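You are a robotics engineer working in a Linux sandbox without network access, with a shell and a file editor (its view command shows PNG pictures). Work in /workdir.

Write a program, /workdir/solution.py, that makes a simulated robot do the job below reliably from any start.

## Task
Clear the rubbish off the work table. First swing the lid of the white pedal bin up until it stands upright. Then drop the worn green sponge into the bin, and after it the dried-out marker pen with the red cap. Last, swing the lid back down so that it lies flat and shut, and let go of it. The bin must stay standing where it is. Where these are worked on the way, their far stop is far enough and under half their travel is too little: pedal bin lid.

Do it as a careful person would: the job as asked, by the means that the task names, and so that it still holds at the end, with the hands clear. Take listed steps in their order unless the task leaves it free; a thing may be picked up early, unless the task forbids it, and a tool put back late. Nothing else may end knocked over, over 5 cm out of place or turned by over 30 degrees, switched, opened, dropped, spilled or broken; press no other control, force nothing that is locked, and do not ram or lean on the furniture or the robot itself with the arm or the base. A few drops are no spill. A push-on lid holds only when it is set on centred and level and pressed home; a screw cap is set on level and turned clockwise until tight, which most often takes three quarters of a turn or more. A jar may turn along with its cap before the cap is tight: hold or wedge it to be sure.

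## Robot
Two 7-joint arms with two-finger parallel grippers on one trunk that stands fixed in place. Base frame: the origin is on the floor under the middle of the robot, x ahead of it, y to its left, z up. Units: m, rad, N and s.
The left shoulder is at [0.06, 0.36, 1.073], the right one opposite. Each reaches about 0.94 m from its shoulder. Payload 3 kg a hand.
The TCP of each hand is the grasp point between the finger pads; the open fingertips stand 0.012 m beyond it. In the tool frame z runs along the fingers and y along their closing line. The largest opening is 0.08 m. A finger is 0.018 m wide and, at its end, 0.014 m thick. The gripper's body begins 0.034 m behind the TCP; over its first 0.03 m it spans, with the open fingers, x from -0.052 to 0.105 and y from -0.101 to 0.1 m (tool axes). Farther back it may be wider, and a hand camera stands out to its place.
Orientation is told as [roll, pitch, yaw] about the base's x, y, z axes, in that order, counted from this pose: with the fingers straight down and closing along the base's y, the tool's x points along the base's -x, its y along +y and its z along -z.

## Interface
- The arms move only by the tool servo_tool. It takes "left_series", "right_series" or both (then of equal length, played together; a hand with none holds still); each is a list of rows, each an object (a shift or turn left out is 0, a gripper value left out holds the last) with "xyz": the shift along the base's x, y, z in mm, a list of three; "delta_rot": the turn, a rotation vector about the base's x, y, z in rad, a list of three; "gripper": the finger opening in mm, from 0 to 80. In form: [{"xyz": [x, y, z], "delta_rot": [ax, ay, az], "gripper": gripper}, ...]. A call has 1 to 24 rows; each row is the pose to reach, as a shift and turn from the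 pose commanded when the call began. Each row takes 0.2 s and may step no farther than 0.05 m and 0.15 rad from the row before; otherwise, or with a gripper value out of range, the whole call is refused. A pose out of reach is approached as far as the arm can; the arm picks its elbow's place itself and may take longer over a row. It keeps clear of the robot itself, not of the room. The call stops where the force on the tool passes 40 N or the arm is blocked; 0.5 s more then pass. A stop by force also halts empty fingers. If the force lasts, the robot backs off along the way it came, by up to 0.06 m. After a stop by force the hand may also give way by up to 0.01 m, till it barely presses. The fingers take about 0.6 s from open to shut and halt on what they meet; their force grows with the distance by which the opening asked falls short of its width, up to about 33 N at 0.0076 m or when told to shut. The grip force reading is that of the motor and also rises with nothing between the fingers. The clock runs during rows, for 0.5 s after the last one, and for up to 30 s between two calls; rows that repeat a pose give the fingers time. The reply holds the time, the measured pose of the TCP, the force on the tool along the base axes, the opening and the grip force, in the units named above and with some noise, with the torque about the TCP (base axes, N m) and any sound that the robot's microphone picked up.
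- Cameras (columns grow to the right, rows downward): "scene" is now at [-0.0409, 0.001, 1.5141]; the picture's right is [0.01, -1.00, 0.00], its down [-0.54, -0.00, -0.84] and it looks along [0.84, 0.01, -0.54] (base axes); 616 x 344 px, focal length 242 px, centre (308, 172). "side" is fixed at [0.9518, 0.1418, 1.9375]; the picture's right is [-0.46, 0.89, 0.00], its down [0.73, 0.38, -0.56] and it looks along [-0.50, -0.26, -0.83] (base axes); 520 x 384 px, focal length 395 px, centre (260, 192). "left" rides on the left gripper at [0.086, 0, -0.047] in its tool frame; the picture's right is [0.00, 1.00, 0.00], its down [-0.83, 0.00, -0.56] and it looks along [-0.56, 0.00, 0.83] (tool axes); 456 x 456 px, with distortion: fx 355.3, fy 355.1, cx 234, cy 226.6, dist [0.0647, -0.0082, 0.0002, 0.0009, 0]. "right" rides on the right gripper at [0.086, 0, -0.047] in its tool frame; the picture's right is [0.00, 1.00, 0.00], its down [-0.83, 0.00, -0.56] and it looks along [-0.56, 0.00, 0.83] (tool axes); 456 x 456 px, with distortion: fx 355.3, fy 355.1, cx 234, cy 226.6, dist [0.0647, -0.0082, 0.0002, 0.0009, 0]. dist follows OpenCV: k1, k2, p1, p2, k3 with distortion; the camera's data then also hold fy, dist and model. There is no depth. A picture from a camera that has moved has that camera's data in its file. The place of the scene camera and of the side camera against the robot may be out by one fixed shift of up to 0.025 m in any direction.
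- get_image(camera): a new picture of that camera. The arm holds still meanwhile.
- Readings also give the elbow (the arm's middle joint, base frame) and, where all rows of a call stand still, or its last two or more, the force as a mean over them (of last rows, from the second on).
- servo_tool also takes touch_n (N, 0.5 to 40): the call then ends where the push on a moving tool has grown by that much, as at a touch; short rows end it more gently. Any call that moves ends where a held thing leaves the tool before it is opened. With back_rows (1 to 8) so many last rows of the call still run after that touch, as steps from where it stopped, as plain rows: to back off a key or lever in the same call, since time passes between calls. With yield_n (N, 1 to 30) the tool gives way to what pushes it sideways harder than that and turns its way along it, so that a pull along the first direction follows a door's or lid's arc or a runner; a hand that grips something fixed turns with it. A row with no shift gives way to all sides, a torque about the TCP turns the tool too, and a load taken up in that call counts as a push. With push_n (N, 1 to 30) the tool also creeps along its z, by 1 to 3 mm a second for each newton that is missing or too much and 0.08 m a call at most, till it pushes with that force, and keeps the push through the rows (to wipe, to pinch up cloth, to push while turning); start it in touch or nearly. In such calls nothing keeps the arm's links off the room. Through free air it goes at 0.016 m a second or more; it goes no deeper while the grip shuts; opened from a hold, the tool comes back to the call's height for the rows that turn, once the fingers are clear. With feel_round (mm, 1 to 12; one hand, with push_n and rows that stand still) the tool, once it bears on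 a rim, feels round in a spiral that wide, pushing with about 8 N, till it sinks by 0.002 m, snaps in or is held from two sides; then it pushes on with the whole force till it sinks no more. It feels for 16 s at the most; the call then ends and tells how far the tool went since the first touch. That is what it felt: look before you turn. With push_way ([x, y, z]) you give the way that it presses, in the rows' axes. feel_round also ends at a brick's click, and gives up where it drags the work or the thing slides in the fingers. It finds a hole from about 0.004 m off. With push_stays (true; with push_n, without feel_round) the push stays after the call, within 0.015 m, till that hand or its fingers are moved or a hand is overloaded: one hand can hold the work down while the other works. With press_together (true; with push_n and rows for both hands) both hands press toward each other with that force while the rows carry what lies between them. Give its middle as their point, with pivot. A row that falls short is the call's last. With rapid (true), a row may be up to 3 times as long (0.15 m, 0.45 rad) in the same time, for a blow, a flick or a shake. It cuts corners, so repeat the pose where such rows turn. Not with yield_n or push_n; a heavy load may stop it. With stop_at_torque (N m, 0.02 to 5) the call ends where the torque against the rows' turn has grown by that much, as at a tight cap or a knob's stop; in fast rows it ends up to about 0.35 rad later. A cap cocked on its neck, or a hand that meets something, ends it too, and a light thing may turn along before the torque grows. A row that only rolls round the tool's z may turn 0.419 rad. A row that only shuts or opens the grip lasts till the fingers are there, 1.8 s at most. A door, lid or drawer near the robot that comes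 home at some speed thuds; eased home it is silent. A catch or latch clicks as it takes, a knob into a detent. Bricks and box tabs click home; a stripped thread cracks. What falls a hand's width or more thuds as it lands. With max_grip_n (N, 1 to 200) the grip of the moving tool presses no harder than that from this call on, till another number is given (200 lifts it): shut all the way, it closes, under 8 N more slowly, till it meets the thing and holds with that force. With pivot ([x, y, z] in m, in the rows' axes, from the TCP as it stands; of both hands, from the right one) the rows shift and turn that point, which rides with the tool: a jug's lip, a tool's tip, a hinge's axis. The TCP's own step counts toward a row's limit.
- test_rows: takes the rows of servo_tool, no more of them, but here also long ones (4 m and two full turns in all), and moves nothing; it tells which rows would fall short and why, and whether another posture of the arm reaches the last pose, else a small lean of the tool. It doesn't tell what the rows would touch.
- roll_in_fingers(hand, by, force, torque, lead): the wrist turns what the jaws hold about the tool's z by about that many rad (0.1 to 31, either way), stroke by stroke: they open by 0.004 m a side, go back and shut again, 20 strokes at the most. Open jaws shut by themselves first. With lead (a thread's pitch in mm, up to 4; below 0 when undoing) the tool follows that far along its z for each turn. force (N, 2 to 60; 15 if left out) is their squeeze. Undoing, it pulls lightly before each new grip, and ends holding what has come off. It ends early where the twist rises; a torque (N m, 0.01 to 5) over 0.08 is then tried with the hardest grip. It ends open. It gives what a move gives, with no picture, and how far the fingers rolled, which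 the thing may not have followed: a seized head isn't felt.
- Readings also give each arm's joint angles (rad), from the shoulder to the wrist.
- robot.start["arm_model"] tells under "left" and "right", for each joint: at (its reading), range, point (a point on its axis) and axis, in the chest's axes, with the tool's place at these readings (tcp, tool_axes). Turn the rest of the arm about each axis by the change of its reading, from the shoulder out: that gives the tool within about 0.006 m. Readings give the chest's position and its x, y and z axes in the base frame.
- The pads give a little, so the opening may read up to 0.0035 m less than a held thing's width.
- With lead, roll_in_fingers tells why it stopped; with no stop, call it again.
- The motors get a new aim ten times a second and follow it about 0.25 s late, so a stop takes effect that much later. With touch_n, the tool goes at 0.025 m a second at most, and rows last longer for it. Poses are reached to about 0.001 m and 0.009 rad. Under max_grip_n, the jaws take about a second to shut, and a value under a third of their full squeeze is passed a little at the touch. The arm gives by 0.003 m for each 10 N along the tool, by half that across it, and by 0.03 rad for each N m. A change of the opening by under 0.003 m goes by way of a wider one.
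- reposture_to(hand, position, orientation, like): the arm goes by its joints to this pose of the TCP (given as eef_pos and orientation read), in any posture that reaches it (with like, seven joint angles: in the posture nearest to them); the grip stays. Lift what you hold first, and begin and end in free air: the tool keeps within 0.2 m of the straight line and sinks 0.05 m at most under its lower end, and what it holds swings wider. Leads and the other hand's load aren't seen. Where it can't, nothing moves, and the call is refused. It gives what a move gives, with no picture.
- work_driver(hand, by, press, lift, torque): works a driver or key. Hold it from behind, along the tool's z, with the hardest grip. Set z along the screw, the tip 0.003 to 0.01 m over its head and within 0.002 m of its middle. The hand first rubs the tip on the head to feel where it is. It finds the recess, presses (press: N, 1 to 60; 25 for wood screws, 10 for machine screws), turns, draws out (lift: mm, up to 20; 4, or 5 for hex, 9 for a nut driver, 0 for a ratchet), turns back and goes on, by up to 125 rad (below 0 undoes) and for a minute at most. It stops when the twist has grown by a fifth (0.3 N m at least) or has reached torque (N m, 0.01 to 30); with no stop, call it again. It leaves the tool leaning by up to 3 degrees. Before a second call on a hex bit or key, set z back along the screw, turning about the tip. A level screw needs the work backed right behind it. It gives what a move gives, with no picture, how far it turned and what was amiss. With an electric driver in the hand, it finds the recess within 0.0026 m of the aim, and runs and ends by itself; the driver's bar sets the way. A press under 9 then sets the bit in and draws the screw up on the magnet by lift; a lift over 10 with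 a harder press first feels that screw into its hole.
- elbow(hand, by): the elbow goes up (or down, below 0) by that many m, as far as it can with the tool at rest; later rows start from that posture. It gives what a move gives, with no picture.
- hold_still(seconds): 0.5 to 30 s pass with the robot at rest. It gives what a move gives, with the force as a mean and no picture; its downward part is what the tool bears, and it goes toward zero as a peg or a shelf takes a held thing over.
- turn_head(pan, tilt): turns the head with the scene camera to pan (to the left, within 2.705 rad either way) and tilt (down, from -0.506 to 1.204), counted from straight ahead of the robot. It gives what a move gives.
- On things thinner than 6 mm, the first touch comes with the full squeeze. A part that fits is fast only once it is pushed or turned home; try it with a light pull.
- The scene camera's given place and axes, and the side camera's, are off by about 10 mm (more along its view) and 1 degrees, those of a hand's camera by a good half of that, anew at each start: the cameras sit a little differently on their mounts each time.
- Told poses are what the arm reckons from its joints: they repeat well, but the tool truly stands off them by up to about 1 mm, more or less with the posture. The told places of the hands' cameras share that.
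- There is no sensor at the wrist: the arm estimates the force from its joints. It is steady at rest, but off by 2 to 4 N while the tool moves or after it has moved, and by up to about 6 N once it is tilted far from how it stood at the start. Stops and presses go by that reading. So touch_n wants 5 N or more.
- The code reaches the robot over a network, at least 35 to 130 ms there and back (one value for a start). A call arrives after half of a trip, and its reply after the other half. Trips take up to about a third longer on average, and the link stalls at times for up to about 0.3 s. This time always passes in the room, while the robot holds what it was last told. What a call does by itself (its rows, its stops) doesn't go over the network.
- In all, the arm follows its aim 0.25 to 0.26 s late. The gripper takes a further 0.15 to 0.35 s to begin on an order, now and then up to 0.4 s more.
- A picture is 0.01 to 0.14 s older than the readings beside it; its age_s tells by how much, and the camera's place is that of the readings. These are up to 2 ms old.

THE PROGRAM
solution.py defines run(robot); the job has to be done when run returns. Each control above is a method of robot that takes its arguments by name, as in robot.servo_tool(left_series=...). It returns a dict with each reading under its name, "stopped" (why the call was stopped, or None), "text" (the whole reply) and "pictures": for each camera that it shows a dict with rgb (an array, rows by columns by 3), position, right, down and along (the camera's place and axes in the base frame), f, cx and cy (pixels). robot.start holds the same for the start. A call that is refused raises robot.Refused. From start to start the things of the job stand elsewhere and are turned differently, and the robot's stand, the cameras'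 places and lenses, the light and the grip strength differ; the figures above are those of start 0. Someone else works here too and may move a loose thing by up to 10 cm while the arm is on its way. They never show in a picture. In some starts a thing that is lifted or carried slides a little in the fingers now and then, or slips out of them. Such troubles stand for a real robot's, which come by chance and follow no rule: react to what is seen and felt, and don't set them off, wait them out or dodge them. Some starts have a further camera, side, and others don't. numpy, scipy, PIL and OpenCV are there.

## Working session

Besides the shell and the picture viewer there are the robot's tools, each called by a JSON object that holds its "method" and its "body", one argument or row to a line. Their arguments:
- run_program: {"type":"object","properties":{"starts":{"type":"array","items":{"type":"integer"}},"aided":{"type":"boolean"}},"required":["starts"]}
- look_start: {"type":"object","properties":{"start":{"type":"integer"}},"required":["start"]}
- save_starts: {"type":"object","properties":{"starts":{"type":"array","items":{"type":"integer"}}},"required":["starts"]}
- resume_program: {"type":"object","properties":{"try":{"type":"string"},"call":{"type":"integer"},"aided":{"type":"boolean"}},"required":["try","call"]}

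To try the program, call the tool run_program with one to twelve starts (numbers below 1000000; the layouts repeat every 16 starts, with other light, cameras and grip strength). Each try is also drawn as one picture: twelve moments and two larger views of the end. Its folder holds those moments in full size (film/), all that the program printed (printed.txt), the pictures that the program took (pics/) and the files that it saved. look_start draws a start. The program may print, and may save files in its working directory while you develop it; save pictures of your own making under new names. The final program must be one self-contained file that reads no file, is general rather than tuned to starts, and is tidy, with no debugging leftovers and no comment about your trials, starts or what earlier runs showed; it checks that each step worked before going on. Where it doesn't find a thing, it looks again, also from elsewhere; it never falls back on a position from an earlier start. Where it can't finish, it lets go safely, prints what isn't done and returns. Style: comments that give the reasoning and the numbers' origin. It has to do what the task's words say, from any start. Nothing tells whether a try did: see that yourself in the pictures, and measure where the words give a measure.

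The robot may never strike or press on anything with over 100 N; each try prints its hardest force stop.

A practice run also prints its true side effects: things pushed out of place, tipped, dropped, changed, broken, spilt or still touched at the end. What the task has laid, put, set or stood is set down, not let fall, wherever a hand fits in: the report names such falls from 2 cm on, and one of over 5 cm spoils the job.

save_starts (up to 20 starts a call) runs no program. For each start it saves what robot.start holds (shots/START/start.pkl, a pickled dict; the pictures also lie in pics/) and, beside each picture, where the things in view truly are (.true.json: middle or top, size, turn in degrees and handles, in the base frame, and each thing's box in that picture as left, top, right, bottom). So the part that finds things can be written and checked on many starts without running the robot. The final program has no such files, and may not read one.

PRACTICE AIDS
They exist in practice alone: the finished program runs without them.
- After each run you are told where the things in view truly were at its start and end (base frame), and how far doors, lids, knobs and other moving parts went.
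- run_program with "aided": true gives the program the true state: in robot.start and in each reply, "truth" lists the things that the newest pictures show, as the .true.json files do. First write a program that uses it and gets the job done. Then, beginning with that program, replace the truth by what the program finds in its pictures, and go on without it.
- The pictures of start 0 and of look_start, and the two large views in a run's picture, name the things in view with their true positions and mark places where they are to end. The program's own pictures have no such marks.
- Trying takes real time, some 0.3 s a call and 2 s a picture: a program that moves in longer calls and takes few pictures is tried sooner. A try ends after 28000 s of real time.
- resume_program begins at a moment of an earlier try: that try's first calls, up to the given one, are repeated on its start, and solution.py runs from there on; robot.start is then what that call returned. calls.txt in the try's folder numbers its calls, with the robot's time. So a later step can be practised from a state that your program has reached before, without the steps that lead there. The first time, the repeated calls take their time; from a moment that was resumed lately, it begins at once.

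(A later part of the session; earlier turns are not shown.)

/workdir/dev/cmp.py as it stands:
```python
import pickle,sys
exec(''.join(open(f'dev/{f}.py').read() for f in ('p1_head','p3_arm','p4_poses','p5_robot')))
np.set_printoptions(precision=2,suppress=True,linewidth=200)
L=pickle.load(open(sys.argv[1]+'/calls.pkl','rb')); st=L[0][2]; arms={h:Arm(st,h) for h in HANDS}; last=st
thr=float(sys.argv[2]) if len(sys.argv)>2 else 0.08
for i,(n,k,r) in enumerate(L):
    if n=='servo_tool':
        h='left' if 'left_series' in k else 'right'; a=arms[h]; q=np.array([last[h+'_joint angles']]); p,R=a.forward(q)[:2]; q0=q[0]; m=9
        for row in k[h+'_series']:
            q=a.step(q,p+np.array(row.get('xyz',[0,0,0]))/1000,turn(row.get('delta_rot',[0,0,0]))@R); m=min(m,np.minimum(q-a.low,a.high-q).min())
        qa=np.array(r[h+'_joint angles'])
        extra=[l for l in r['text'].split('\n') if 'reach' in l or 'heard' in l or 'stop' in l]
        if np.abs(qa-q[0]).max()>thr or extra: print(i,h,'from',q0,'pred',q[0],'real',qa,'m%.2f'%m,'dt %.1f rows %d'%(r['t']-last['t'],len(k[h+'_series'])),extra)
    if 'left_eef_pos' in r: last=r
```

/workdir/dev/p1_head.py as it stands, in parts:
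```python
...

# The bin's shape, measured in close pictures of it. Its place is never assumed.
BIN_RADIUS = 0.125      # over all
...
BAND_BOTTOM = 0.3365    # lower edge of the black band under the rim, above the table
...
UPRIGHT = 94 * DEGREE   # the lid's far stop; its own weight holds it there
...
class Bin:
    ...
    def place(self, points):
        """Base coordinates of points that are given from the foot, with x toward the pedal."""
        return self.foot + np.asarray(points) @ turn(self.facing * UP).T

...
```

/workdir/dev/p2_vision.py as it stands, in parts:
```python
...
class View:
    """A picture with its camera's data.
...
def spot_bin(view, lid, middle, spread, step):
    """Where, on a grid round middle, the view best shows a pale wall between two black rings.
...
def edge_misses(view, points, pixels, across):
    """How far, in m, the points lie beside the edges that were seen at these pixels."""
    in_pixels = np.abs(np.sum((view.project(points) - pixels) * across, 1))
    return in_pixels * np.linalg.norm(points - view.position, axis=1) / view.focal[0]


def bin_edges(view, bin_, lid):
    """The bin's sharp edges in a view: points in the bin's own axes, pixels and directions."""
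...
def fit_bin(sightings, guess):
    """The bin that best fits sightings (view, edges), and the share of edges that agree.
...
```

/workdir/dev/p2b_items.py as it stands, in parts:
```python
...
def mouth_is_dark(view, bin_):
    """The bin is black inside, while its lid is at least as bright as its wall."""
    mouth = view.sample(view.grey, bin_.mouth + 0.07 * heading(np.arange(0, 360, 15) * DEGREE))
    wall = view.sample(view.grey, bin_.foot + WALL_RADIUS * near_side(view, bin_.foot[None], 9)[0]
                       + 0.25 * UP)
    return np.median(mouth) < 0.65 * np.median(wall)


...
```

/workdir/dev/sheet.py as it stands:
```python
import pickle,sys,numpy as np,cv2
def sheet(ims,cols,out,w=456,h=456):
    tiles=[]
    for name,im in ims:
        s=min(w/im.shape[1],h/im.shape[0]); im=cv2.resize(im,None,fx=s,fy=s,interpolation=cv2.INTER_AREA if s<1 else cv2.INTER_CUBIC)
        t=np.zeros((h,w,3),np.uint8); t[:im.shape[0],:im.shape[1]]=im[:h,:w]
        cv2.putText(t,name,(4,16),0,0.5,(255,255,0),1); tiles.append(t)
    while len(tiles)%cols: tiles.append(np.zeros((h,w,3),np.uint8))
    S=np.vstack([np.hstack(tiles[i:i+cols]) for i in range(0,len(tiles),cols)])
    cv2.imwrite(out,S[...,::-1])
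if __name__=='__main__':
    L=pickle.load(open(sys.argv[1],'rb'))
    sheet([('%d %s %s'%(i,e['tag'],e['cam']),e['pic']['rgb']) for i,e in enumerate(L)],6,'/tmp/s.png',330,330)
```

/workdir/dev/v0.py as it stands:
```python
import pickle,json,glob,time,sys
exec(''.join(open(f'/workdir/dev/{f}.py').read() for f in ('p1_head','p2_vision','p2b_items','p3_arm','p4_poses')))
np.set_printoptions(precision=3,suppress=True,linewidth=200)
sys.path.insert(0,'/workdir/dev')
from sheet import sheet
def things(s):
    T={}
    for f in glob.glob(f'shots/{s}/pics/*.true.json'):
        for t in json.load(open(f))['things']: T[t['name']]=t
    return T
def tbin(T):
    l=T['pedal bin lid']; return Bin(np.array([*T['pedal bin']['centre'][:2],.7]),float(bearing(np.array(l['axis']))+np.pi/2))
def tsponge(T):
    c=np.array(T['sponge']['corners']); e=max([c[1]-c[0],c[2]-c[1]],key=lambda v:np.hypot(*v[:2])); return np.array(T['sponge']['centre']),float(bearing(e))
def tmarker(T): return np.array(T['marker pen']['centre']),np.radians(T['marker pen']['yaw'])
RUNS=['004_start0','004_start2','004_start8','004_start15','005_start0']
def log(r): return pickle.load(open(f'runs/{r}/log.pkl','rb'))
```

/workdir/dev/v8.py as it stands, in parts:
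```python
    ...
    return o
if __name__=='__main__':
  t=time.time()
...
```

View /workdir/runs/008_start2/pics/073_scene.png

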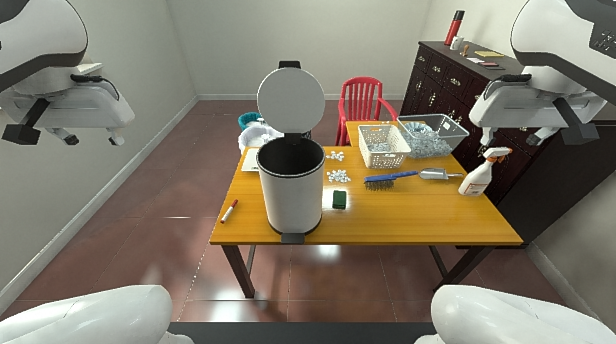

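```bash
cd /workdir && python3 - <<'E'
import pickle
L=pickle.load(open('runs/008_start2/calls.pkl','rb'))
for i in (154,155,156): 
    n,k,r=L[i]; print(i,n,{a:b for a,b in k.items() if 'series' not in a}); print(r['text'][:1500]); 
    for a,b in k.items():
        if 'series' in a: print([ [round(x,1) for x in row.get('xyz',[0,0,0])] for row in b])
E
```

```text
154 get_image {'camera': 'left'}
taken
155 servo_tool {'touch_n': 15}
t: 226.9
left_eef_pos: [0.6204, 0.3519, 0.7119]
left_orientation: [-0.004, -0.003, -0.267]
left_contact_force: [-0.6, -1.5, 1.7]
left_wrist_torque: [0.24, -0.02, 0.14]
left_opening: 0.08
left_grasp_force: 0.1
left_joint angles: [-0.054, 0.723, 0.056, 2.093, -0.105, 0.326, -0.18]
left_elbow: [0.331, 0.37, 1.2549]
right_eef_pos: [0.34, -0.4281, 1.2725]
right_orientation: [-0.004, 0.005, 0.0]
right_contact_force: [0.7, 0.7, -0.8]
right_wrist_torque: [0.36, 0.01, -0.02]
right_opening: 0.08
right_grasp_force: 0.0
right_joint angles: [0.042, -0.82, -0.159, 2.251, -0.12, 1.707, -0.084]
right_elbow: [-0.1151, -0.38, 1.348]
left joints allow a turn about the tool's z of: [4.189, -2.967]
chest position: [0.0, 0.0001, 1.073]
chest axes: [[1.0, 0.0, 0.0], [0.0, 1.0, 0.0], [0.0, 0.0, 1.0]]
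head pan, tilt: [-0.002, 0.7]
stops so far: 1, the hardest at 40 N
stopped in row 11 (left hand): the force on the tool passed its limit at 40 N (the readings are from after the stop); the commanded pose is now the measured one
[[0.4, 0.2, -9.1], [0.9, 0.3, -18.3], [1.3, 0.5, -27.4], [1.7, 0.7, -36.6], [2.2, 0.8, -45.7], [2.6, 1.0, -54.8], [3.0, 1.2, -64.0], [3.5, 1.3, -73.1], [3.9, 1.5, -82.2], [4.3, 1.7, -91.4], [4.7, 1.8, -100.5]]
156 servo_tool {'max_grip_n': 30}
t: 229.6
left_eef_pos: [0.6203, 0.352, 0.7118]
left_orientation: [-0.004, -0.003, -0.267]
left_contact_force: [-0.8, -0.7, 1.1]
left_mean force: [-0.68, -0.7, 1.09]
left_wrist_torque: [0.15, -0.09, 0.03]
left_opening: 0.0157
left_grasp_force: 21.8
left_joint angles: [-0.056, 0.723, 0.056, 2.093, -0.105, 0.326, -0.18]
left_elbow: [0.331, 0.37, 1.2549]
right_eef_pos: [0.34, -0.428, 1.2725]
right_orientation: [-0.004, 0.005, 0.0]
right_contact_force: [0.4, 0.9, -0.5]
right_mean force: [0.44, 0.58, -0.57]
right_wrist_torque: [0.37, -0.03, 0.06]
right_opening: 0.08
right_grasp_force: 0.0
right_joint angles: [0.042, -0.82, -0.159, 2.251, -0.12, 1.707, -0.084]
right_elbow: [-0.1151, -0.38, 1.348]
left joints allow a turn about the tool's z of: [4.189, -2.967]
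chest position: [0.0, 0.0001, 1.073]
chest axes: [[1.0, 0.0, 0.0], [0.0, 1.0, 0.0], [0.0, 0.0, 1.0]]
head pan, tilt: [-0.002, 0.7]
stops so far: 1, the hardest at 40 N
[[0, 0, 0], [0, 0, 0], [0, 0, 0], [0, 0, 0], [0, 0, 0], [0, 0, 0]]
```

```bash
cd /workdir && cat > dev/v9.py <<'E'
import sys; sys.path.insert(0,'dev')
from v0 import *
def calls(r): return pickle.load(open(f'runs/{r}/calls.pkl','rb'))
def calib(L,s):
    mounts={c:np.zeros(6) for c in ('scene','left','right')}
    V=[(i,View(k['camera'],r['pictures'][k['camera']],mounts[k['camera']])) for i,(n,k,r) in enumerate(L) if n=='get_image']
    tb=tbin(things(s%16))
    sp=[(v,*spot_bin(v,0,tb.foot,(.06,.06,.06),.005)) for i,v in V[:7]]
    S=[(v,bin_edges(v,Bin(f,tb.facing),0)) for v,f,sc in sp if sc>.35]
    b,_=fit_bin(S,Bin(sp[-1][1],tb.facing))
    S.append((V[7][1],bin_edges(V[7][1],b,0))); b,_=fit_bin(S,b)
    return V,b,S,tb
if __name__=='__main__':
  for s in (0,8,15,2):
    L=calls(f'008_start{s}'); V,b,S,tb=calib(L,s); print(s,b.foot,tb.foot)
    for i,v in V:
        if v.camera=='scene':
            lid=UPRIGHT if mouth_is_dark(v,b) else 0
            p,px,ac=bin_edges(v,b,lid); m=edge_misses(v,b.place(p),px,ac)*1000
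            ring=p[:,2]<.1; band=abs(p[:,2]-BAND_BOTTOM)<1e-6
            print('  ',i,'%.1f'%lid,'ring',ring.sum(),np.percentile(m[ring],[25,50,75,95]),'band',band.sum(),np.percentile(m[band],[25,50,75,95]) if band.any() else '')
E
python3 dev/v9.py
```

```text
0 [ 0.6   -0.049  0.701] [ 0.6  -0.05  0.7 ]
   2 0.0 ring 25 [0.991 1.011 2.012 2.844] band 21 [ 0.     0.751  1.541 12.332]
   59 1.6 ring 25 [1.968 1.988 2.012 2.855] band 40 [ 0.     0.739  1.555 11.599]
   60 1.6 ring 25 [1.968 1.988 2.012 2.844] band 40 [ 0.     0.739  1.503 11.524]
   82 1.6 ring 25 [1.968 1.988 2.012 2.844] band 40 [ 0.     0.74   0.958 11.6  ]
   95 1.6 ring 25 [1.968 1.988 2.012 2.844] band 40 [ 0.     0.738  1.566 11.56 ]
   127 1.6 ring 25 [1.968 1.988 2.012 3.059] band 40 [ 0.     0.738  1.566 11.599]
   144 0.0 ring 25 [1.968 1.988 2.012 2.844] band 24 [ 0.736  0.758  2.363 17.464]
8 [ 0.577 -0.108  0.7  ] [ 0.577 -0.108  0.7  ]
   2 0.0 ring 35 [0.    1.003 1.018 1.052] band 34 [0.    0.753 1.542 4.269]
   58 1.6 ring 35 [0.    1.001 1.014 1.052] band 40 [ 8.719 10.373 10.862 11.538]
   59 1.6 ring 35 [0.    1.002 1.014 1.052] band 40 [ 9.309 10.373 10.765 11.428]
   81 1.6 ring 35 [0.    1.001 1.016 1.052] band 40 [ 6.508 10.074 10.61  11.275]
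   104 1.6 ring 35 [0.    1.001 1.014 1.052] band 40 [ 7.071 10.069 10.608 11.314]
   121 0.0 ring 35 [0.    1.001 1.017 1.052] band 35 [0.    0.754 1.939 4.798]
15 [ 0.571 -0.113  0.7  ] [ 0.571 -0.113  0.7  ]
   2 0.0 ring 40 [0.888 0.898 0.92  1.772] band 39 [0.    0.663 1.742 6.684]
   57 1.6 ring 40 [0.    0.891 0.913 1.786] band 40 [ 0.     0.     0.712 11.17 ]
   58 1.6 ring 40 [0.886 0.894 0.913 1.774] band 40 [ 0.     0.     0.711 10.544]
   81 1.6 ring 40 [0.887 0.899 0.921 1.786] band 40 [ 0.     0.     0.694 10.519]
   103 1.6 ring 40 [0.    0.895 0.921 1.774] band 40 [ 0.     0.     0.711 10.544]
   119 0.0 ring 40 [0.885 0.892 0.913 1.772] band 38 [0.    0.328 1.377 6.789]
2 [0.6   0.05  0.701] [0.6  0.05 0.7 ]
   2 0.0 ring 25 [3.231 3.311 4.34  6.396] band 17 [0.    0.817 0.832 2.504]
   59 1.6 ring 25 [3.243 4.255 4.341 6.397] band 40 [ 9.798 11.035 11.995 12.495]
   61 1.6 ring 25 [3.255 4.254 4.34  6.396] band 40 [ 9.559 11.043 11.968 12.406]
   93 1.6 ring 25 [3.242 4.266 4.358 5.533] band 40 [ 9.402 11.043 11.968 12.406]
   116 1.6 ring 25 [3.243 4.266 4.358 6.42 ] band 40 [ 9.56  11.034 11.969 12.407]
   118 1.6 ring 25 [3.255 4.254 4.34  6.396] band 40 [ 9.842 11.043 11.968 12.406]
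   170 1.6 ring 25 [3.242 4.266 4.358 6.396] band 40 [ 9.559 10.75  11.968 12.406]
   172 1.6 ring 25 [3.242 4.254 4.34  5.533] band 40 [ 9.559 10.928 11.968 12.406]
   220 0.0 ring 25 [3.242 4.243 4.34  6.42 ] band 17 [0.    0.817 0.838 1.85 ]
   222 0.0 ring 25 [3.255 4.254 4.34  6.396] band 17 [0.    0.817 0.838 1.85 ]
   255 0.0 ring 25 [3.255 4.254 4.34  6.42 ] band 18 [0.203 0.824 1.636 2.505]
```

```bash
cd /workdir && for s in 0 8 15; do echo == $s; python3 dev/cmp.py runs/008_start$s 0.15 | cut -c1-220; done; python3 - <<'E'
import pickle,numpy as np
np.set_printoptions(precision=2,suppress=True,linewidth=200)
for s in (0,8,15,2):
    L=pickle.load(open(f'runs/008_start{s}/calls.pkl','rb')); last=L[0][2]
    for i,(n,k,r) in enumerate(L):
        if n=='reposture_to': print(s,i,k['hand'],np.array(last[k['hand']+'_joint angles']),'->',np.array(r[k['hand']+'_joint angles']),'%.1f'%(r['t']-last['t']))
        if 'left_eef_pos' in r: last=r
print(np.array(L[0][2]['arm_model']['left']['range']).T)
E
```

```text
== 0
== 8
== 15
0 6 left [ 0.53 -0.94 -0.41  2.24 -0.33  1.78  0.21] -> [-0.23 -0.81 -0.01  2.26 -0.01  1.69 -0.23] 2.8
0 10 right [ 0.17 -0.85 -0.23  2.26 -0.17  1.71 -0.01] -> [-0.23 -0.81 -0.    2.26 -0.01  1.69 -0.23] 1.4
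0 26 left [ 0.17 -0.85 -0.23  2.26 -0.17  1.71 -0.  ] -> [-0.23 -0.81 -0.01  2.26 -0.    1.69 -0.23] 1.4
0 42 right [ 0.06 -0.83 -0.17  2.26 -0.13  1.7  -0.07] -> [-0.22 -0.81 -0.01  2.26 -0.01  1.69 -0.23] 1.3
0 58 left [-1.65  1.43  2.59  2.14 -0.73  2.25  0.89] -> [-0.23 -0.8  -0.01  2.25  0.    1.69 -0.24] 5.7
0 143 left [ 0.29 -0.87 -0.3   2.25 -0.22  1.73  0.06] -> [-0.23 -0.81 -0.01  2.26 -0.01  1.69 -0.23] 1.6
8 6 left [ 0.49 -0.92 -0.39  2.24 -0.31  1.77  0.18] -> [-0.23 -0.81 -0.01  2.26 -0.01  1.69 -0.24] 1.9
8 25 left [ 0.22 -0.85 -0.26  2.25 -0.2   1.72  0.02] -> [-0.23 -0.81 -0.    2.26 -0.01  1.69 -0.23] 1.5
8 41 right [ 0.2  -0.85 -0.25  2.26 -0.18  1.71  0.  ] -> [-0.23 -0.81 -0.01  2.26 -0.01  1.69 -0.23] 1.5
8 57 left [ 0.1  -0.84 -0.19  2.26 -0.14  1.71 -0.05] -> [-0.22 -0.81 -0.01  2.26 -0.01  1.69 -0.23] 2.0
8 103 left [-0.72 -0.85  0.27  2.25  0.2   1.72 -0.52] -> [-0.23 -0.81 -0.01  2.26 -0.01  1.69 -0.24] 1.6
8 120 left [-0.64 -0.84  0.22  2.25  0.17  1.72 -0.46] -> [-0.23 -0.81 -0.01  2.26 -0.01  1.69 -0.23] 1.4
15 6 left [ 0.5  -0.93 -0.39  2.24 -0.32  1.77  0.18] -> [-0.23 -0.81 -0.01  2.26 -0.01  1.69 -0.24] 1.9
15 25 left [ 0.21 -0.85 -0.25  2.26 -0.19  1.72  0.01] -> [-0.23 -0.81 -0.01  2.26 -0.01  1.69 -0.23] 1.5
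15 41 right [ 0.21 -0.85 -0.25  2.25 -0.19  1.72  0.01] -> [-0.23 -0.81 -0.01  2.26 -0.01  1.69 -0.23] 1.5
15 80 right [ 0.41 -0.9  -0.35  2.25 -0.28  1.75  0.13] -> [-0.23 -0.81 -0.01  2.26 -0.01  1.69 -0.24] 1.8
15 102 left [-1.86  1.3   2.57  2.17 -0.66  2.12  0.74] -> [-0.23 -0.81 -0.    2.26 -0.01  1.69 -0.23] 6.3
2 6 left [ 0.4  -0.9  -0.35  2.25 -0.27  1.75  0.13] -> [-0.23 -0.81 -0.01  2.26 -0.    1.69 -0.23] 1.7
2 10 right [ 0.41 -0.9  -0.36  2.24 -0.28  1.75  0.13] -> [-0.23 -0.8  -0.01  2.25  0.    1.69 -0.24] 1.8
2 26 left [ 0.09 -0.83 -0.19  2.25 -0.14  1.71 -0.05] -> [-0.23 -0.81 -0.01  2.26 -0.01  1.69 -0.23] 1.2
2 42 right [ 0.2  -0.85 -0.25  2.26 -0.18  1.71  0.01] -> [-0.23 -0.81 -0.01  2.26 -0.    1.69 -0.23] 1.4
2 58 right [-2.06  1.18  2.58  2.2  -0.58  2.    0.58] -> [-0.23 -0.81 -0.    2.26 -0.01  1.69 -0.23] 5.0
2 92 right [ 0.18 -0.85 -0.23  2.26 -0.18  1.71  0.  ] -> [-0.23 -0.81 -0.01  2.26 -0.01  1.69 -0.23] 1.4
2 134 left [ 0.35 -0.88 -0.33  2.25 -0.26  1.74  0.1 ] -> [-0.23 -0.81 -0.    2.26 -0.01  1.69 -0.23] 1.7
2 203 right [ 0.45 -0.91 -0.37  2.24 -0.3   1.76  0.15] -> [-0.23 -0.81 -0.    2.26 -0.01  1.69 -0.24] 1.9
2 219 left [ 0.11 -0.84 -0.2   2.26 -0.15  1.71 -0.05] -> [-0.23 -0.81 -0.01  2.26 -0.    1.69 -0.24] 1.3
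2 238 left [ 0.09 -0.83 -0.19  2.26 -0.14  1.7  -0.05] -> [-0.23 -0.81 -0.01  2.26 -0.01  1.69 -0.23] 2.0
2 254 right [ 0.2  -0.86 -0.25  2.26 -0.19  1.71  0.  ] -> [-0.23 -0.81 -0.01  2.26 -0.01  1.68 -0.24] 1.5
[[-2.86 -1.73 -2.86  0.1  -2.86 -0.58 -3.65]
 [ 2.86  1.73  2.86  3.04  2.86  3.12  2.08]]Traceback (most recent call last):
  File "/workdir/dev/cmp.py", line 2, in <module>
    exec(''.join(open(f'dev/{f}.py').read() for f in ('p1_head','p3_arm','p4_poses','p5_robot')))
    ~~~~^^^^^^^^^^^^^^^^^^^^^^^^^^^^^^^^^^^^^^^^^^^^^^^^^^^^^^^^^^^^^^^^^^^^^^^^^^^^^^^^^^^^^^^^^
  File "<string>", line 428, in <module>
NameError: name 'find_sponge' is not defined
Traceback (most recent call last):
  File "/workdir/dev/cmp.py", line 2, in <module>
    exec(''.join(open(f'dev/{f}.py').read() for f in ('p1_head','p3_arm','p4_poses','p5_robot')))
    ~~~~^^^^^^^^^^^^^^^^^^^^^^^^^^^^^^^^^^^^^^^^^^^^^^^^^^^^^^^^^^^^^^^^^^^^^^^^^^^^^^^^^^^^^^^^^
  File "<string>", line 428, in <module>
NameError: name 'find_sponge' is not defined
Traceback (most recent call last):
  File "/workdir/dev/cmp.py", line 2, in <module>
    exec(''.join(open(f'dev/{f}.py').read() for f in ('p1_head','p3_arm','p4_poses','p5_robot')))
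    ~~~~^^^^^^^^^^^^^^^^^^^^^^^^^^^^^^^^^^^^^^^^^^^^^^^^^^^^^^^^^^^^^^^^^^^^^^^^^^^^^^^^^^^^^^^^^
  File "<string>", line 428, in <module>
NameError: name 'find_sponge' is not defined
```

```bash
cd /workdir && sed -i "s/('p1_head','p3_arm','p4_poses','p5_robot')/('p1_head','p2_vision','p2b_items','p3_arm','p4_poses','p5_robot')/" dev/cmp.py && for s in 0 8 15 2; do echo == $s; python3 dev/cmp.py runs/008_start$s 0.15 | cut -c1-200; done
```

```text
== 0
74 right from [ 0.27  0.22  0.28  1.73 -0.06  1.2   0.04] pred [ 0.27  0.22  0.28  1.73 -0.06  1.2   0.04] real [ 0.27  0.22  0.28  1.73 -0.06  1.2   0.04] m1.31 dt 2.5 rows 6 ['heard: thud']
119 left from [ 0.34  0.44  0.37  1.38 -0.16  1.36  1.24] pred [ 0.34  0.44  0.37  1.38 -0.16  1.36  1.24] real [ 0.34  0.44  0.37  1.38 -0.16  1.36  1.24] m0.84 dt 2.4 rows 6 ['heard: thud']
== 8
73 right from [ 0.12  0.07  0.35  1.92 -0.04  1.15  1.52] pred [ 0.12  0.07  0.35  1.92 -0.04  1.15  1.52] real [ 0.12  0.07  0.35  1.92 -0.04  1.16  1.52] m0.55 dt 2.3 rows 6 ['heard: thud']
94 left from [ 0.25  0.36  0.63  1.65 -0.55  1.01 -1.02] pred [ 0.25  0.36  0.63  1.65 -0.55  1.01 -1.02] real [ 0.25  0.36  0.63  1.64 -0.55  1.02 -1.02] m1.37 dt 2.6 rows 6 ['heard: thud']
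== 15
72 right from [ 0.43  0.04  0.02  1.95 -0.    1.14 -0.59] pred [ 0.43  0.04  0.02  1.95 -0.    1.14 -0.59] real [ 0.43  0.04  0.02  1.96 -0.    1.14 -0.59] m1.08 dt 2.4 rows 6 ['heard: thud']
91 left from [-0.26 -0.36  0.07  1.78  0.31  1.38  0.39] pred [-0.93 -0.33  1.65  1.37 -0.35  1.18  1.51] real [-0.93 -0.44  1.55  1.37 -0.18  1.15  1.43] m0.56 dt 3.7 rows 15 []
94 left from [-1.75 -0.66  2.2   1.31  0.52  1.43  1.01] pred [-1.75 -0.66  2.2   1.31  0.52  1.43  1.01] real [-1.75 -0.66  2.2   1.31  0.52  1.43  1.01] m0.67 dt 2.8 rows 6 ['heard: thud, thud']
== 2
108 right from [ 0.17  0.29  0.58  1.76 -0.49  0.93 -1.65] pred [ 0.17  0.29  0.58  1.76 -0.49  0.93 -1.65] real [ 0.17  0.29  0.58  1.76 -0.49  0.93 -1.65] m1.28 dt 2.4 rows 6 ['heard: thud']
155 left from [-0.08  0.46  0.09  2.19 -0.08  0.49 -0.2 ] pred [-0.05  0.72  0.05  2.09 -0.11  0.33 -0.17] real [-0.05  0.72  0.06  2.09 -0.1   0.33 -0.18] m0.85 dt 5.0 rows 11 ['stops so far: 1, the 
156 left from [-0.05  0.72  0.06  2.09 -0.1   0.33 -0.18] pred [-0.05  0.72  0.06  2.09 -0.1   0.33 -0.18] real [-0.06  0.72  0.06  2.09 -0.1   0.33 -0.18] m0.90 dt 2.7 rows 6 ['stops so far: 1, the h
157 left from [-0.06  0.72  0.06  2.09 -0.1   0.33 -0.18] pred [-0.07  0.47  0.08  2.17 -0.08  0.5  -0.19] real [-0.08  0.47  0.09  2.17 -0.08  0.49 -0.2 ] m0.86 dt 1.6 rows 5 ['stops so far: 1, the h
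158 left from [-0.08  0.47  0.09  2.17 -0.08  0.49 -0.2 ] pred [-0.11 -0.01  0.12  1.88  0.    1.27 -0.25] real [-0.09 -0.    0.11  1.87 -0.    1.28 -0.25] m0.85 dt 2.9 rows 10 ['stops so far: 1, the 
159 left from [-0.09 -0.    0.11  1.87 -0.    1.28 -0.25] pred [ 0.19  0.21  0.37  1.62 -0.07  1.33  0.05] real [ 0.2   0.21  0.35  1.62 -0.07  1.33  0.05] m1.16 dt 2.4 rows 9 ['stops so far: 1, the h
160 left from [ 0.2   0.21  0.35  1.62 -0.07  1.33  0.05] pred [ 0.2   0.21  0.35  1.62 -0.08  1.33  0.05] real [ 0.2   0.2   0.35  1.62 -0.07  1.33  0.04] m1.42 dt 0.7 rows 1 ['stops so far: 1, the h
161 left from [ 0.2   0.2   0.35  1.62 -0.07  1.33  0.04] pred [ 0.2   0.22  0.35  1.73 -0.08  1.21  0.05] real [ 0.2   0.22  0.35  1.73 -0.08  1.21  0.04] m1.31 dt 1.1 rows 3 ['stops so far: 1, the h
162 left from [ 0.2   0.22  0.35  1.73 -0.08  1.21  0.04] pred [ 0.2   0.22  0.35  1.73 -0.08  1.21  0.04] real [ 0.21  0.22  0.35  1.72 -0.08  1.21  0.06] m1.31 dt 2.6 rows 6 ['heard: thud', 'stops s
163 left from [ 0.21  0.22  0.35  1.72 -0.08  1.21  0.06] pred [ 0.19  0.22  0.41  1.7  -0.2   1.26 -0.56] real [ 0.19  0.22  0.41  1.7  -0.19  1.26 -0.57] m1.32 dt 2.1 rows 7 ['stops so far: 1, the h
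164 left from [ 0.19  0.22  0.41  1.7  -0.19  1.26 -0.57] pred [ 0.17  0.18  0.46  1.75 -0.29  1.23 -1.19] real [ 0.18  0.18  0.46  1.75 -0.3   1.23 -1.18] m1.29 dt 1.9 rows 7 ['stops so far: 1, the h
165 left from [ 0.18  0.18  0.46  1.75 -0.3   1.23 -1.18] pred [ 0.13  0.11  0.5   1.84 -0.33  1.12 -1.86] real [ 0.14  0.11  0.5   1.84 -0.32  1.12 -1.86] m1.20 dt 2.1 rows 7 ['stops so far: 1, the h
167 left from [ 0.14  0.11  0.5   1.84 -0.32  1.12 -1.86] pred [ 0.03 -0.3   0.4   2.12 -0.09  1.26 -1.29] real [ 0.04 -0.3   0.39  2.13 -0.1   1.26 -1.29] m0.91 dt 2.3 rows 8 ['stops so far: 1, the h
168 left from [ 0.04 -0.3   0.39  2.13 -0.1   1.26 -1.29] pred [-0.13 -0.64  0.26  2.27  0.04  1.48 -0.79] real [-0.16 -0.64  0.28  2.27  0.06  1.48 -0.81] m0.77 dt 2.2 rows 8 ['stops so far: 1, the h
169 left from [-0.16 -0.64  0.28  2.27  0.06  1.48 -0.81] pred [-0.44 -0.82  0.12  2.26  0.09  1.7  -0.35] real [-0.45 -0.81  0.12  2.26  0.09  1.7  -0.35] m0.76 dt 2.1 rows 8 ['stops so far: 1, the h
173 left from [-0.45 -0.81  0.12  2.25  0.08  1.7  -0.36] pred [-0.28 -0.62  0.19  2.19  0.11  1.57 -0.62] real [-0.3  -0.62  0.19  2.2   0.11  1.56 -0.63] m0.79 dt 2.0 rows 5 ['stops so far: 1, the h
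174 left from [-0.3  -0.62  0.19  2.2   0.11  1.56 -0.63] pred [-0.18 -0.38  0.25  2.06  0.09  1.45 -0.94] real [-0.17 -0.38  0.24  2.06  0.09  1.45 -0.94] m0.86 dt 1.6 rows 5 ['stops so far: 1, the h
175 left from [-0.17 -0.38  0.24  2.06  0.09  1.45 -0.94] pred [-0.09 -0.09  0.29  1.84  0.03  1.39 -1.27] real [-0.08 -0.09  0.28  1.83  0.02  1.4  -1.26] m1.02 dt 2.3 rows 5 ['stops so far: 1, the h
177 left from [-0.08 -0.09  0.28  1.83  0.02  1.4  -1.26] pred [-0.07 -0.22  0.33  1.96  0.07  1.39 -0.9 ] real [-0.07 -0.22  0.33  1.96  0.07  1.39 -0.9 ] m1.08 dt 2.0 rows 3 ['stops so far: 1, the h
178 left from [-0.07 -0.22  0.33  1.96  0.07  1.39 -0.9 ] pred [-0.06 -0.34  0.38  2.07  0.13  1.39 -0.54] real [-0.06 -0.34  0.38  2.07  0.12  1.39 -0.54] m0.97 dt 1.1 rows 3 ['stops so far: 1, the h
179 left from [-0.06 -0.34  0.38  2.07  0.12  1.39 -0.54] pred [-0.06 -0.45  0.46  2.15  0.2   1.41 -0.18] real [-0.08 -0.46  0.47  2.15  0.21  1.41 -0.18] m0.89 dt 1.2 rows 3 ['stops so far: 1, the h
181 left from [-0.08 -0.46  0.47  2.15  0.21  1.41 -0.18] pred [-0.13 -0.4   0.62  2.06  0.23  1.41  0.23] real [-0.12 -0.39  0.61  2.06  0.23  1.41  0.24] m0.92 dt 1.3 rows 3 ['stops so far: 1, the h
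182 left from [-0.12 -0.39  0.61  2.06  0.23  1.41  0.24] pred [-0.17 -0.3   0.77  1.96  0.21  1.4   0.67] real [-0.16 -0.3   0.76  1.96  0.2   1.41  0.68] m1.01 dt 1.2 rows 3 ['stops so far: 1, the h
183 left from [-0.16 -0.3   0.76  1.96  0.2   1.41  0.68] pred [-0.21 -0.16  0.93  1.84  0.13  1.4   1.15] real [-0.2  -0.15  0.92  1.84  0.13  1.4   1.15] m0.93 dt 1.1 rows 3 ['stops so far: 1, the h
185 left from [-0.2  -0.15  0.92  1.84  0.13  1.4   1.15] pred [-0.15 -0.56  0.55  2.13  0.29  1.5   0.62] real [-0.14 -0.56  0.55  2.13  0.29  1.5   0.62] m0.91 dt 1.7 rows 5 ['stops so far: 1, the h
186 left from [-0.14 -0.56  0.55  2.13  0.29  1.5   0.62] pred [-0.13 -0.76  0.25  2.27  0.17  1.61  0.2 ] real [-0.14 -0.76  0.25  2.27  0.17  1.62  0.2 ] m0.77 dt 1.5 rows 5 ['stops so far: 1, the h
187 left from [-0.14 -0.76  0.25  2.27  0.17  1.62  0.2 ] pred [-0.17 -0.81 -0.04  2.26 -0.03  1.69 -0.2 ] real [-0.16 -0.82 -0.05  2.27 -0.03  1.69 -0.2 ] m0.75 dt 1.6 rows 5 ['stops so far: 1, the h
188 right from [ 0.04 -0.82 -0.16  2.25 -0.12  1.71 -0.08] pred [ 0.26 -0.58 -0.12  2.17 -0.07  1.55 -0.38] real [ 0.26 -0.57 -0.12  2.16 -0.07  1.55 -0.38] m0.79 dt 1.6 rows 5 ['stops so far: 1, the 
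189 right from [ 0.26 -0.57 -0.12  2.16 -0.07  1.55 -0.38] pred [ 0.42 -0.25 -0.11  1.95 -0.03  1.44 -0.77] real [ 0.41 -0.26 -0.1   1.96 -0.02  1.44 -0.78] m0.91 dt 1.6 rows 5 ['stops so far: 1, the 
190 right from [ 0.41 -0.26 -0.1   1.96 -0.02  1.44 -0.78] pred [ 0.48  0.13 -0.08  1.58  0.01  1.44 -1.22] real [ 0.47  0.13 -0.06  1.57  0.01  1.44 -1.22] m1.14 dt 1.6 rows 5 ['stops so far: 1, the 
192 right from [ 0.47  0.13 -0.06  1.57  0.01  1.44 -1.22] pred [ 0.52  0.01 -0.04  1.72 -0.    1.41 -0.82] real [ 0.51  0.01 -0.03  1.73 -0.    1.41 -0.81] m1.32 dt 1.2 rows 3 ['stops so far: 1, the 
193 right from [ 0.51  0.01 -0.03  1.73 -0.    1.41 -0.81] pred [ 0.55 -0.1   0.02  1.85  0.    1.39 -0.41] real [ 0.55 -0.1   0.02  1.85  0.01  1.39 -0.42] m1.19 dt 1.3 rows 3 ['stops so far: 1, the 
194 right from [ 0.55 -0.1   0.02  1.85  0.01  1.39 -0.42] pred [ 0.57 -0.19  0.09  1.94  0.02  1.38 -0.01] real [ 0.56 -0.19  0.09  1.95  0.01  1.38 -0.01] m1.09 dt 1.1 rows 3 ['stops so far: 1, the 
196 right from [ 0.56 -0.19  0.09  1.95  0.01  1.38 -0.01] pred [ 0.58 -0.1   0.17  1.85  0.02  1.39  0.41] real [ 0.58 -0.1   0.17  1.85  0.02  1.39  0.4 ] m1.12 dt 1.3 rows 3 ['stops so far: 1, the 
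197 right from [ 0.58 -0.1   0.17  1.85  0.02  1.39  0.4 ] pred [ 0.61  0.01  0.23  1.73 -0.    1.41  0.82] real [ 0.61  0.01  0.23  1.72 -0.01  1.42  0.83] m1.22 dt 1.1 rows 3 ['stops so far: 1, the 
198 right from [ 0.61  0.01  0.23  1.72 -0.01  1.42  0.83] pred [ 0.67  0.13  0.27  1.58 -0.04  1.44  1.24] real [ 0.67  0.13  0.27  1.58 -0.03  1.44  1.23] m0.84 dt 1.2 rows 3 ['stops so far: 1, the 
200 right from [ 0.67  0.13  0.27  1.58 -0.03  1.44  1.23] pred [ 0.56 -0.36  0.13  2.05  0.05  1.44  0.88] real [ 0.61 -0.36  0.09  2.05  0.04  1.44  0.88] m0.90 dt 1.9 rows 6 ['stops so far: 1, the 
201 right from [ 0.61 -0.36  0.09  2.05  0.04  1.44  0.88] pred [ 0.54 -0.72 -0.12  2.26 -0.08  1.59  0.54] real [ 0.54 -0.72 -0.12  2.27 -0.08  1.59  0.55] m0.77 dt 1.7 rows 6 ['stops so far: 1, the 
202 right from [ 0.54 -0.72 -0.12  2.27 -0.08  1.59  0.55] pred [ 0.46 -0.91 -0.38  2.24 -0.3   1.76  0.16] real [ 0.45 -0.91 -0.37  2.24 -0.3   1.76  0.15] m0.75 dt 1.8 rows 6 ['stops so far: 1, the 
204 left from [-0.16 -0.82 -0.05  2.26 -0.03  1.69 -0.19] pred [ 0.02 -0.55  0.13  2.07 -0.05  1.45 -0.38] real [ 0.03 -0.55  0.13  2.07 -0.06  1.45 -0.37] m0.79 dt 3.4 rows 6 ['stops so far: 1, the h
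205 left from [ 0.03 -0.55  0.13  2.07 -0.06  1.45 -0.37] pred [ 0.13 -0.17  0.25  1.72 -0.19  1.27 -0.64] real [ 0.13 -0.17  0.24  1.72 -0.18  1.27 -0.64] m1.02 dt 2.5 rows 6 ['stops so far: 1, the h
206 left from [ 0.13 -0.17  0.24  1.72 -0.18  1.27 -0.64] pred [ 0.26  0.35  0.34  1.09 -0.4   1.26 -1.01] real [ 0.26  0.35  0.34  1.09 -0.4   1.26 -1.02] m0.98 dt 1.9 rows 6 ['stops so far: 1, the h
207 left from [ 0.26  0.35  0.34  1.09 -0.4   1.26 -1.02] pred [ 0.26  0.35  0.34  1.09 -0.39  1.26 -1.01] real [ 0.26  0.35  0.34  1.08 -0.39  1.26 -1.01] m0.98 dt 1.5 rows 1 ['stops so far: 1, the h
208 left from [ 0.26  0.35  0.34  1.08 -0.39  1.26 -1.01] pred [ 0.25  0.41  0.33  1.13 -0.41  1.15 -1.  ] real [ 0.26  0.41  0.32  1.13 -0.41  1.15 -1.  ] m0.99 dt 1.9 rows 7 ['stops so far: 1, the h
209 left from [ 0.26  0.41  0.32  1.13 -0.41  1.15 -1.  ] pred [ 0.26  0.41  0.32  1.13 -0.41  1.15 -1.  ] real [ 0.25  0.41  0.32  1.13 -0.41  1.15 -1.  ] m1.03 dt 2.2 rows 6 ['stops so far: 1, the h
210 left from [ 0.25  0.41  0.32  1.13 -0.41  1.15 -1.  ] pred [ 0.14 -0.35  0.44  2.35 -0.81  0.44 -0.35] real [ 0.12 -0.36  0.47  2.35 -0.78  0.43 -0.36] m0.68 dt 5.3 rows 24 ['stops so far: 1, the 
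211 left from [ 0.12 -0.36  0.47  2.35 -0.78  0.43 -0.36] pred [-0.26 -0.49  0.9   2.55 -1.57  0.27  0.61] real [-0.25 -0.48  0.89  2.55 -1.6   0.28  0.62] m0.49 dt 3.0 rows 12 ['stops so far: 1, the 
212 left from [-0.25 -0.48  0.89  2.55 -1.6   0.28  0.62] pred [-0.27 -0.45  0.95  2.56 -1.73  0.34  0.78] real [-0.26 -0.45  0.94  2.56 -1.74  0.34  0.78] m0.48 dt 4.3 rows 19 ['stops so far: 1, the 
213 left from [-0.26 -0.45  0.94  2.56 -1.74  0.34  0.78] pred [-0.26 -0.45  0.94  2.56 -1.74  0.34  0.78] real [-0.26 -0.45  0.94  2.56 -1.73  0.35  0.78] m0.48 dt 2.2 rows 6 ['stops so far: 1, the h
214 left from [-0.26 -0.45  0.94  2.56 -1.73  0.35  0.78] pred [-0.06 -0.67  0.82  2.7  -1.4   0.28  0.53] real [-0.06 -0.67  0.82  2.7  -1.4   0.28  0.53] m0.33 dt 1.7 rows 6 ['stops so far: 1, the h
216 left from [-0.06 -0.67  0.82  2.7  -1.4   0.28  0.53] pred [ 0.35 -0.74  0.4   2.53 -0.86  0.55 -0.25] real [ 0.36 -0.73  0.4   2.52 -0.86  0.56 -0.25] m0.33 dt 1.9 rows 6 ['stops so far: 1, the h
217 left from [ 0.36 -0.73  0.4   2.52 -0.86  0.56 -0.25] pred [ 0.12 -0.84 -0.2   2.26 -0.16  1.71 -0.04] real [ 0.11 -0.83 -0.19  2.25 -0.15  1.71 -0.05] m0.49 dt 4.3 rows 18 ['stops so far: 1, the 
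218 left from [ 0.11 -0.83 -0.19  2.25 -0.15  1.71 -0.05] pred [ 0.11 -0.83 -0.2   2.26 -0.15  1.71 -0.05] real [ 0.11 -0.84 -0.2   2.26 -0.15  1.71 -0.05] m0.78 dt 0.7 rows 1 ['stops so far: 1, the h
223 left from [-0.23 -0.81 -0.01  2.26 -0.01  1.69 -0.24] pred [-0.06 -0.6   0.02  2.23  0.01  1.52 -0.52] real [-0.05 -0.6   0.02  2.23  0.02  1.52 -0.52] m0.77 dt 2.3 rows 5 ['stops so far: 1, the h
224 left from [-0.05 -0.6   0.02  2.23  0.02  1.52 -0.52] pred [ 0.08 -0.34  0.03  2.1   0.01  1.38 -0.86] real [ 0.08 -0.34  0.03  2.1   0.01  1.38 -0.86] m0.83 dt 1.6 rows 5 ['stops so far: 1, the h
225 left from [ 0.08 -0.34  0.03  2.1   0.01  1.38 -0.86] pred [ 0.16 -0.04  0.05  1.88  0.    1.3  -1.24] real [ 0.15 -0.04  0.05  1.89  0.    1.3  -1.24] m0.97 dt 1.6 rows 5 ['stops so far: 1, the h
227 left from [ 0.15 -0.04  0.05  1.89  0.    1.3  -1.24] pred [ 0.18 -0.16  0.1   2.01  0.02  1.29 -0.85] real [ 0.18 -0.16  0.1   2.02  0.02  1.28 -0.84] m1.02 dt 1.2 rows 3 ['stops so far: 1, the h
228 left from [ 0.18 -0.16  0.1   2.02  0.02  1.28 -0.84] pred [ 0.19 -0.26  0.17  2.12  0.05  1.28 -0.46] real [ 0.19 -0.26  0.17  2.12  0.04  1.28 -0.46] m0.92 dt 1.2 rows 3 ['stops so far: 1, the h
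229 left from [ 0.19 -0.26  0.17  2.12  0.04  1.28 -0.46] pred [ 0.19 -0.36  0.26  2.2   0.09  1.29 -0.08] real [ 0.19 -0.37  0.26  2.21  0.1   1.29 -0.09] m0.83 dt 1.1 rows 3 ['stops so far: 1, the h
231 left from [ 0.19 -0.37  0.26  2.21  0.1   1.29 -0.09] pred [ 0.18 -0.29  0.37  2.13  0.11  1.28  0.33] real [ 0.18 -0.28  0.37  2.12  0.11  1.29  0.34] m0.85 dt 1.3 rows 3 ['stops so far: 1, the h
232 left from [ 0.18 -0.28  0.37  2.12  0.11  1.29  0.34] pred [ 0.17 -0.18  0.48  2.01  0.09  1.29  0.77] real [ 0.17 -0.18  0.47  2.02  0.09  1.29  0.77] m0.95 dt 1.1 rows 3 ['stops so far: 1, the h
233 left from [ 0.17 -0.18  0.47  2.02  0.09  1.29  0.77] pred [ 0.19 -0.05  0.57  1.88  0.03  1.3   1.22] real [ 0.19 -0.05  0.56  1.89  0.03  1.3   1.21] m0.86 dt 1.2 rows 3 ['stops so far: 1, the h
235 left from [ 0.19 -0.05  0.56  1.89  0.03  1.3   1.21] pred [ 0.15 -0.46  0.34  2.18  0.15  1.4   0.75] real [ 0.16 -0.45  0.33  2.18  0.15  1.4   0.75] m0.86 dt 2.4 rows 5 ['stops so far: 1, the h
236 left from [ 0.16 -0.45  0.33  2.18  0.15  1.4   0.75] pred [ 0.14 -0.72  0.08  2.3   0.05  1.56  0.35] real [ 0.14 -0.73  0.07  2.31  0.05  1.55  0.35] m0.74 dt 1.6 rows 5 ['stops so far: 1, the h
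237 left from [ 0.14 -0.73  0.07  2.31  0.05  1.55  0.35] pred [ 0.1  -0.83 -0.19  2.26 -0.14  1.71 -0.05] real [ 0.09 -0.83 -0.19  2.26 -0.14  1.7  -0.05] m0.73 dt 1.5 rows 5 ['stops so far: 1, the h
239 right from [-0.23 -0.81 -0.01  2.26 -0.01  1.69 -0.24] pred [-0.03 -0.57  0.09  2.2   0.04  1.51 -0.5 ] real [-0.02 -0.57  0.08  2.2   0.04  1.51 -0.5 ] m0.78 dt 1.6 rows 5 ['stops so far: 1, the 
240 right from [-0.02 -0.57  0.08  2.2   0.04  1.51 -0.5 ] pred [ 0.12 -0.23  0.15  1.99  0.03  1.38 -0.82] real [ 0.12 -0.23  0.14  1.99  0.04  1.38 -0.82] m0.87 dt 1.6 rows 5 ['stops so far: 1, the 
241 right from [ 0.12 -0.23  0.14  1.99  0.04  1.38 -0.82] pred [ 0.2   0.17  0.22  1.62 -0.04  1.36 -1.18] real [ 0.2   0.17  0.22  1.61 -0.04  1.36 -1.18] m1.11 dt 1.5 rows 5 ['stops so far: 1, the 
243 right from [ 0.2   0.17  0.22  1.61 -0.04  1.36 -1.18] pred [ 0.25  0.05  0.23  1.77 -0.01  1.32 -0.8 ] real [ 0.24  0.05  0.23  1.78 -0.01  1.31 -0.8 ] m1.27 dt 1.3 rows 3 ['stops so far: 1, the 
244 right from [ 0.24  0.05  0.23  1.78 -0.01  1.31 -0.8 ] pred [ 0.28 -0.05  0.27  1.89  0.01  1.3  -0.42] real [ 0.28 -0.06  0.27  1.9   0.02  1.3  -0.42] m1.14 dt 1.1 rows 3 ['stops so far: 1, the 
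245 right from [ 0.28 -0.06  0.27  1.9   0.02  1.3  -0.42] pred [ 0.31 -0.15  0.32  1.99  0.05  1.29 -0.04] real [ 0.31 -0.14  0.32  1.99  0.05  1.29 -0.04] m1.04 dt 1.2 rows 3 ['stops so far: 1, the 
247 right from [ 0.31 -0.14  0.32  1.99  0.05  1.29 -0.04] pred [ 0.33 -0.06  0.4   1.89  0.02  1.31  0.39] real [ 0.34 -0.05  0.39  1.89  0.02  1.31  0.39] m1.08 dt 1.3 rows 3 ['stops so far: 1, the 
248 right from [ 0.34 -0.05  0.39  1.89  0.02  1.31  0.39] pred [ 0.38  0.06  0.45  1.77 -0.03  1.32  0.83] real [ 0.39  0.06  0.45  1.77 -0.03  1.32  0.84] m1.19 dt 1.1 rows 3 ['stops so far: 1, the 
249 right from [ 0.39  0.06  0.45  1.77 -0.03  1.32  0.84] pred [ 0.46  0.19  0.48  1.62 -0.09  1.36  1.26] real [ 0.47  0.18  0.47  1.63 -0.08  1.35  1.26] m0.81 dt 1.2 rows 3 ['stops so far: 1, the 
251 right from [ 0.47  0.18  0.47  1.63 -0.08  1.35  1.26] pred [ 0.33 -0.35  0.32  2.09  0.11  1.38  0.82] real [ 0.35 -0.35  0.3   2.1   0.11  1.37  0.81] m0.89 dt 1.9 rows 6 ['stops so far: 1, the 
252 right from [ 0.35 -0.35  0.3   2.1   0.11  1.37  0.81] pred [ 0.29 -0.7   0.04  2.29  0.03  1.55  0.42] real [ 0.28 -0.69  0.04  2.28  0.03  1.56  0.43] m0.75 dt 1.7 rows 6 ['stops so far: 1, the 
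253 right from [ 0.28 -0.69  0.04  2.28  0.03  1.56  0.43] pred [ 0.21 -0.85 -0.25  2.25 -0.19  1.72  0.02] real [ 0.2  -0.86 -0.25  2.26 -0.19  1.71  0.  ] m0.74 dt 1.8 rows 6 ['stops so far: 1, the 
```

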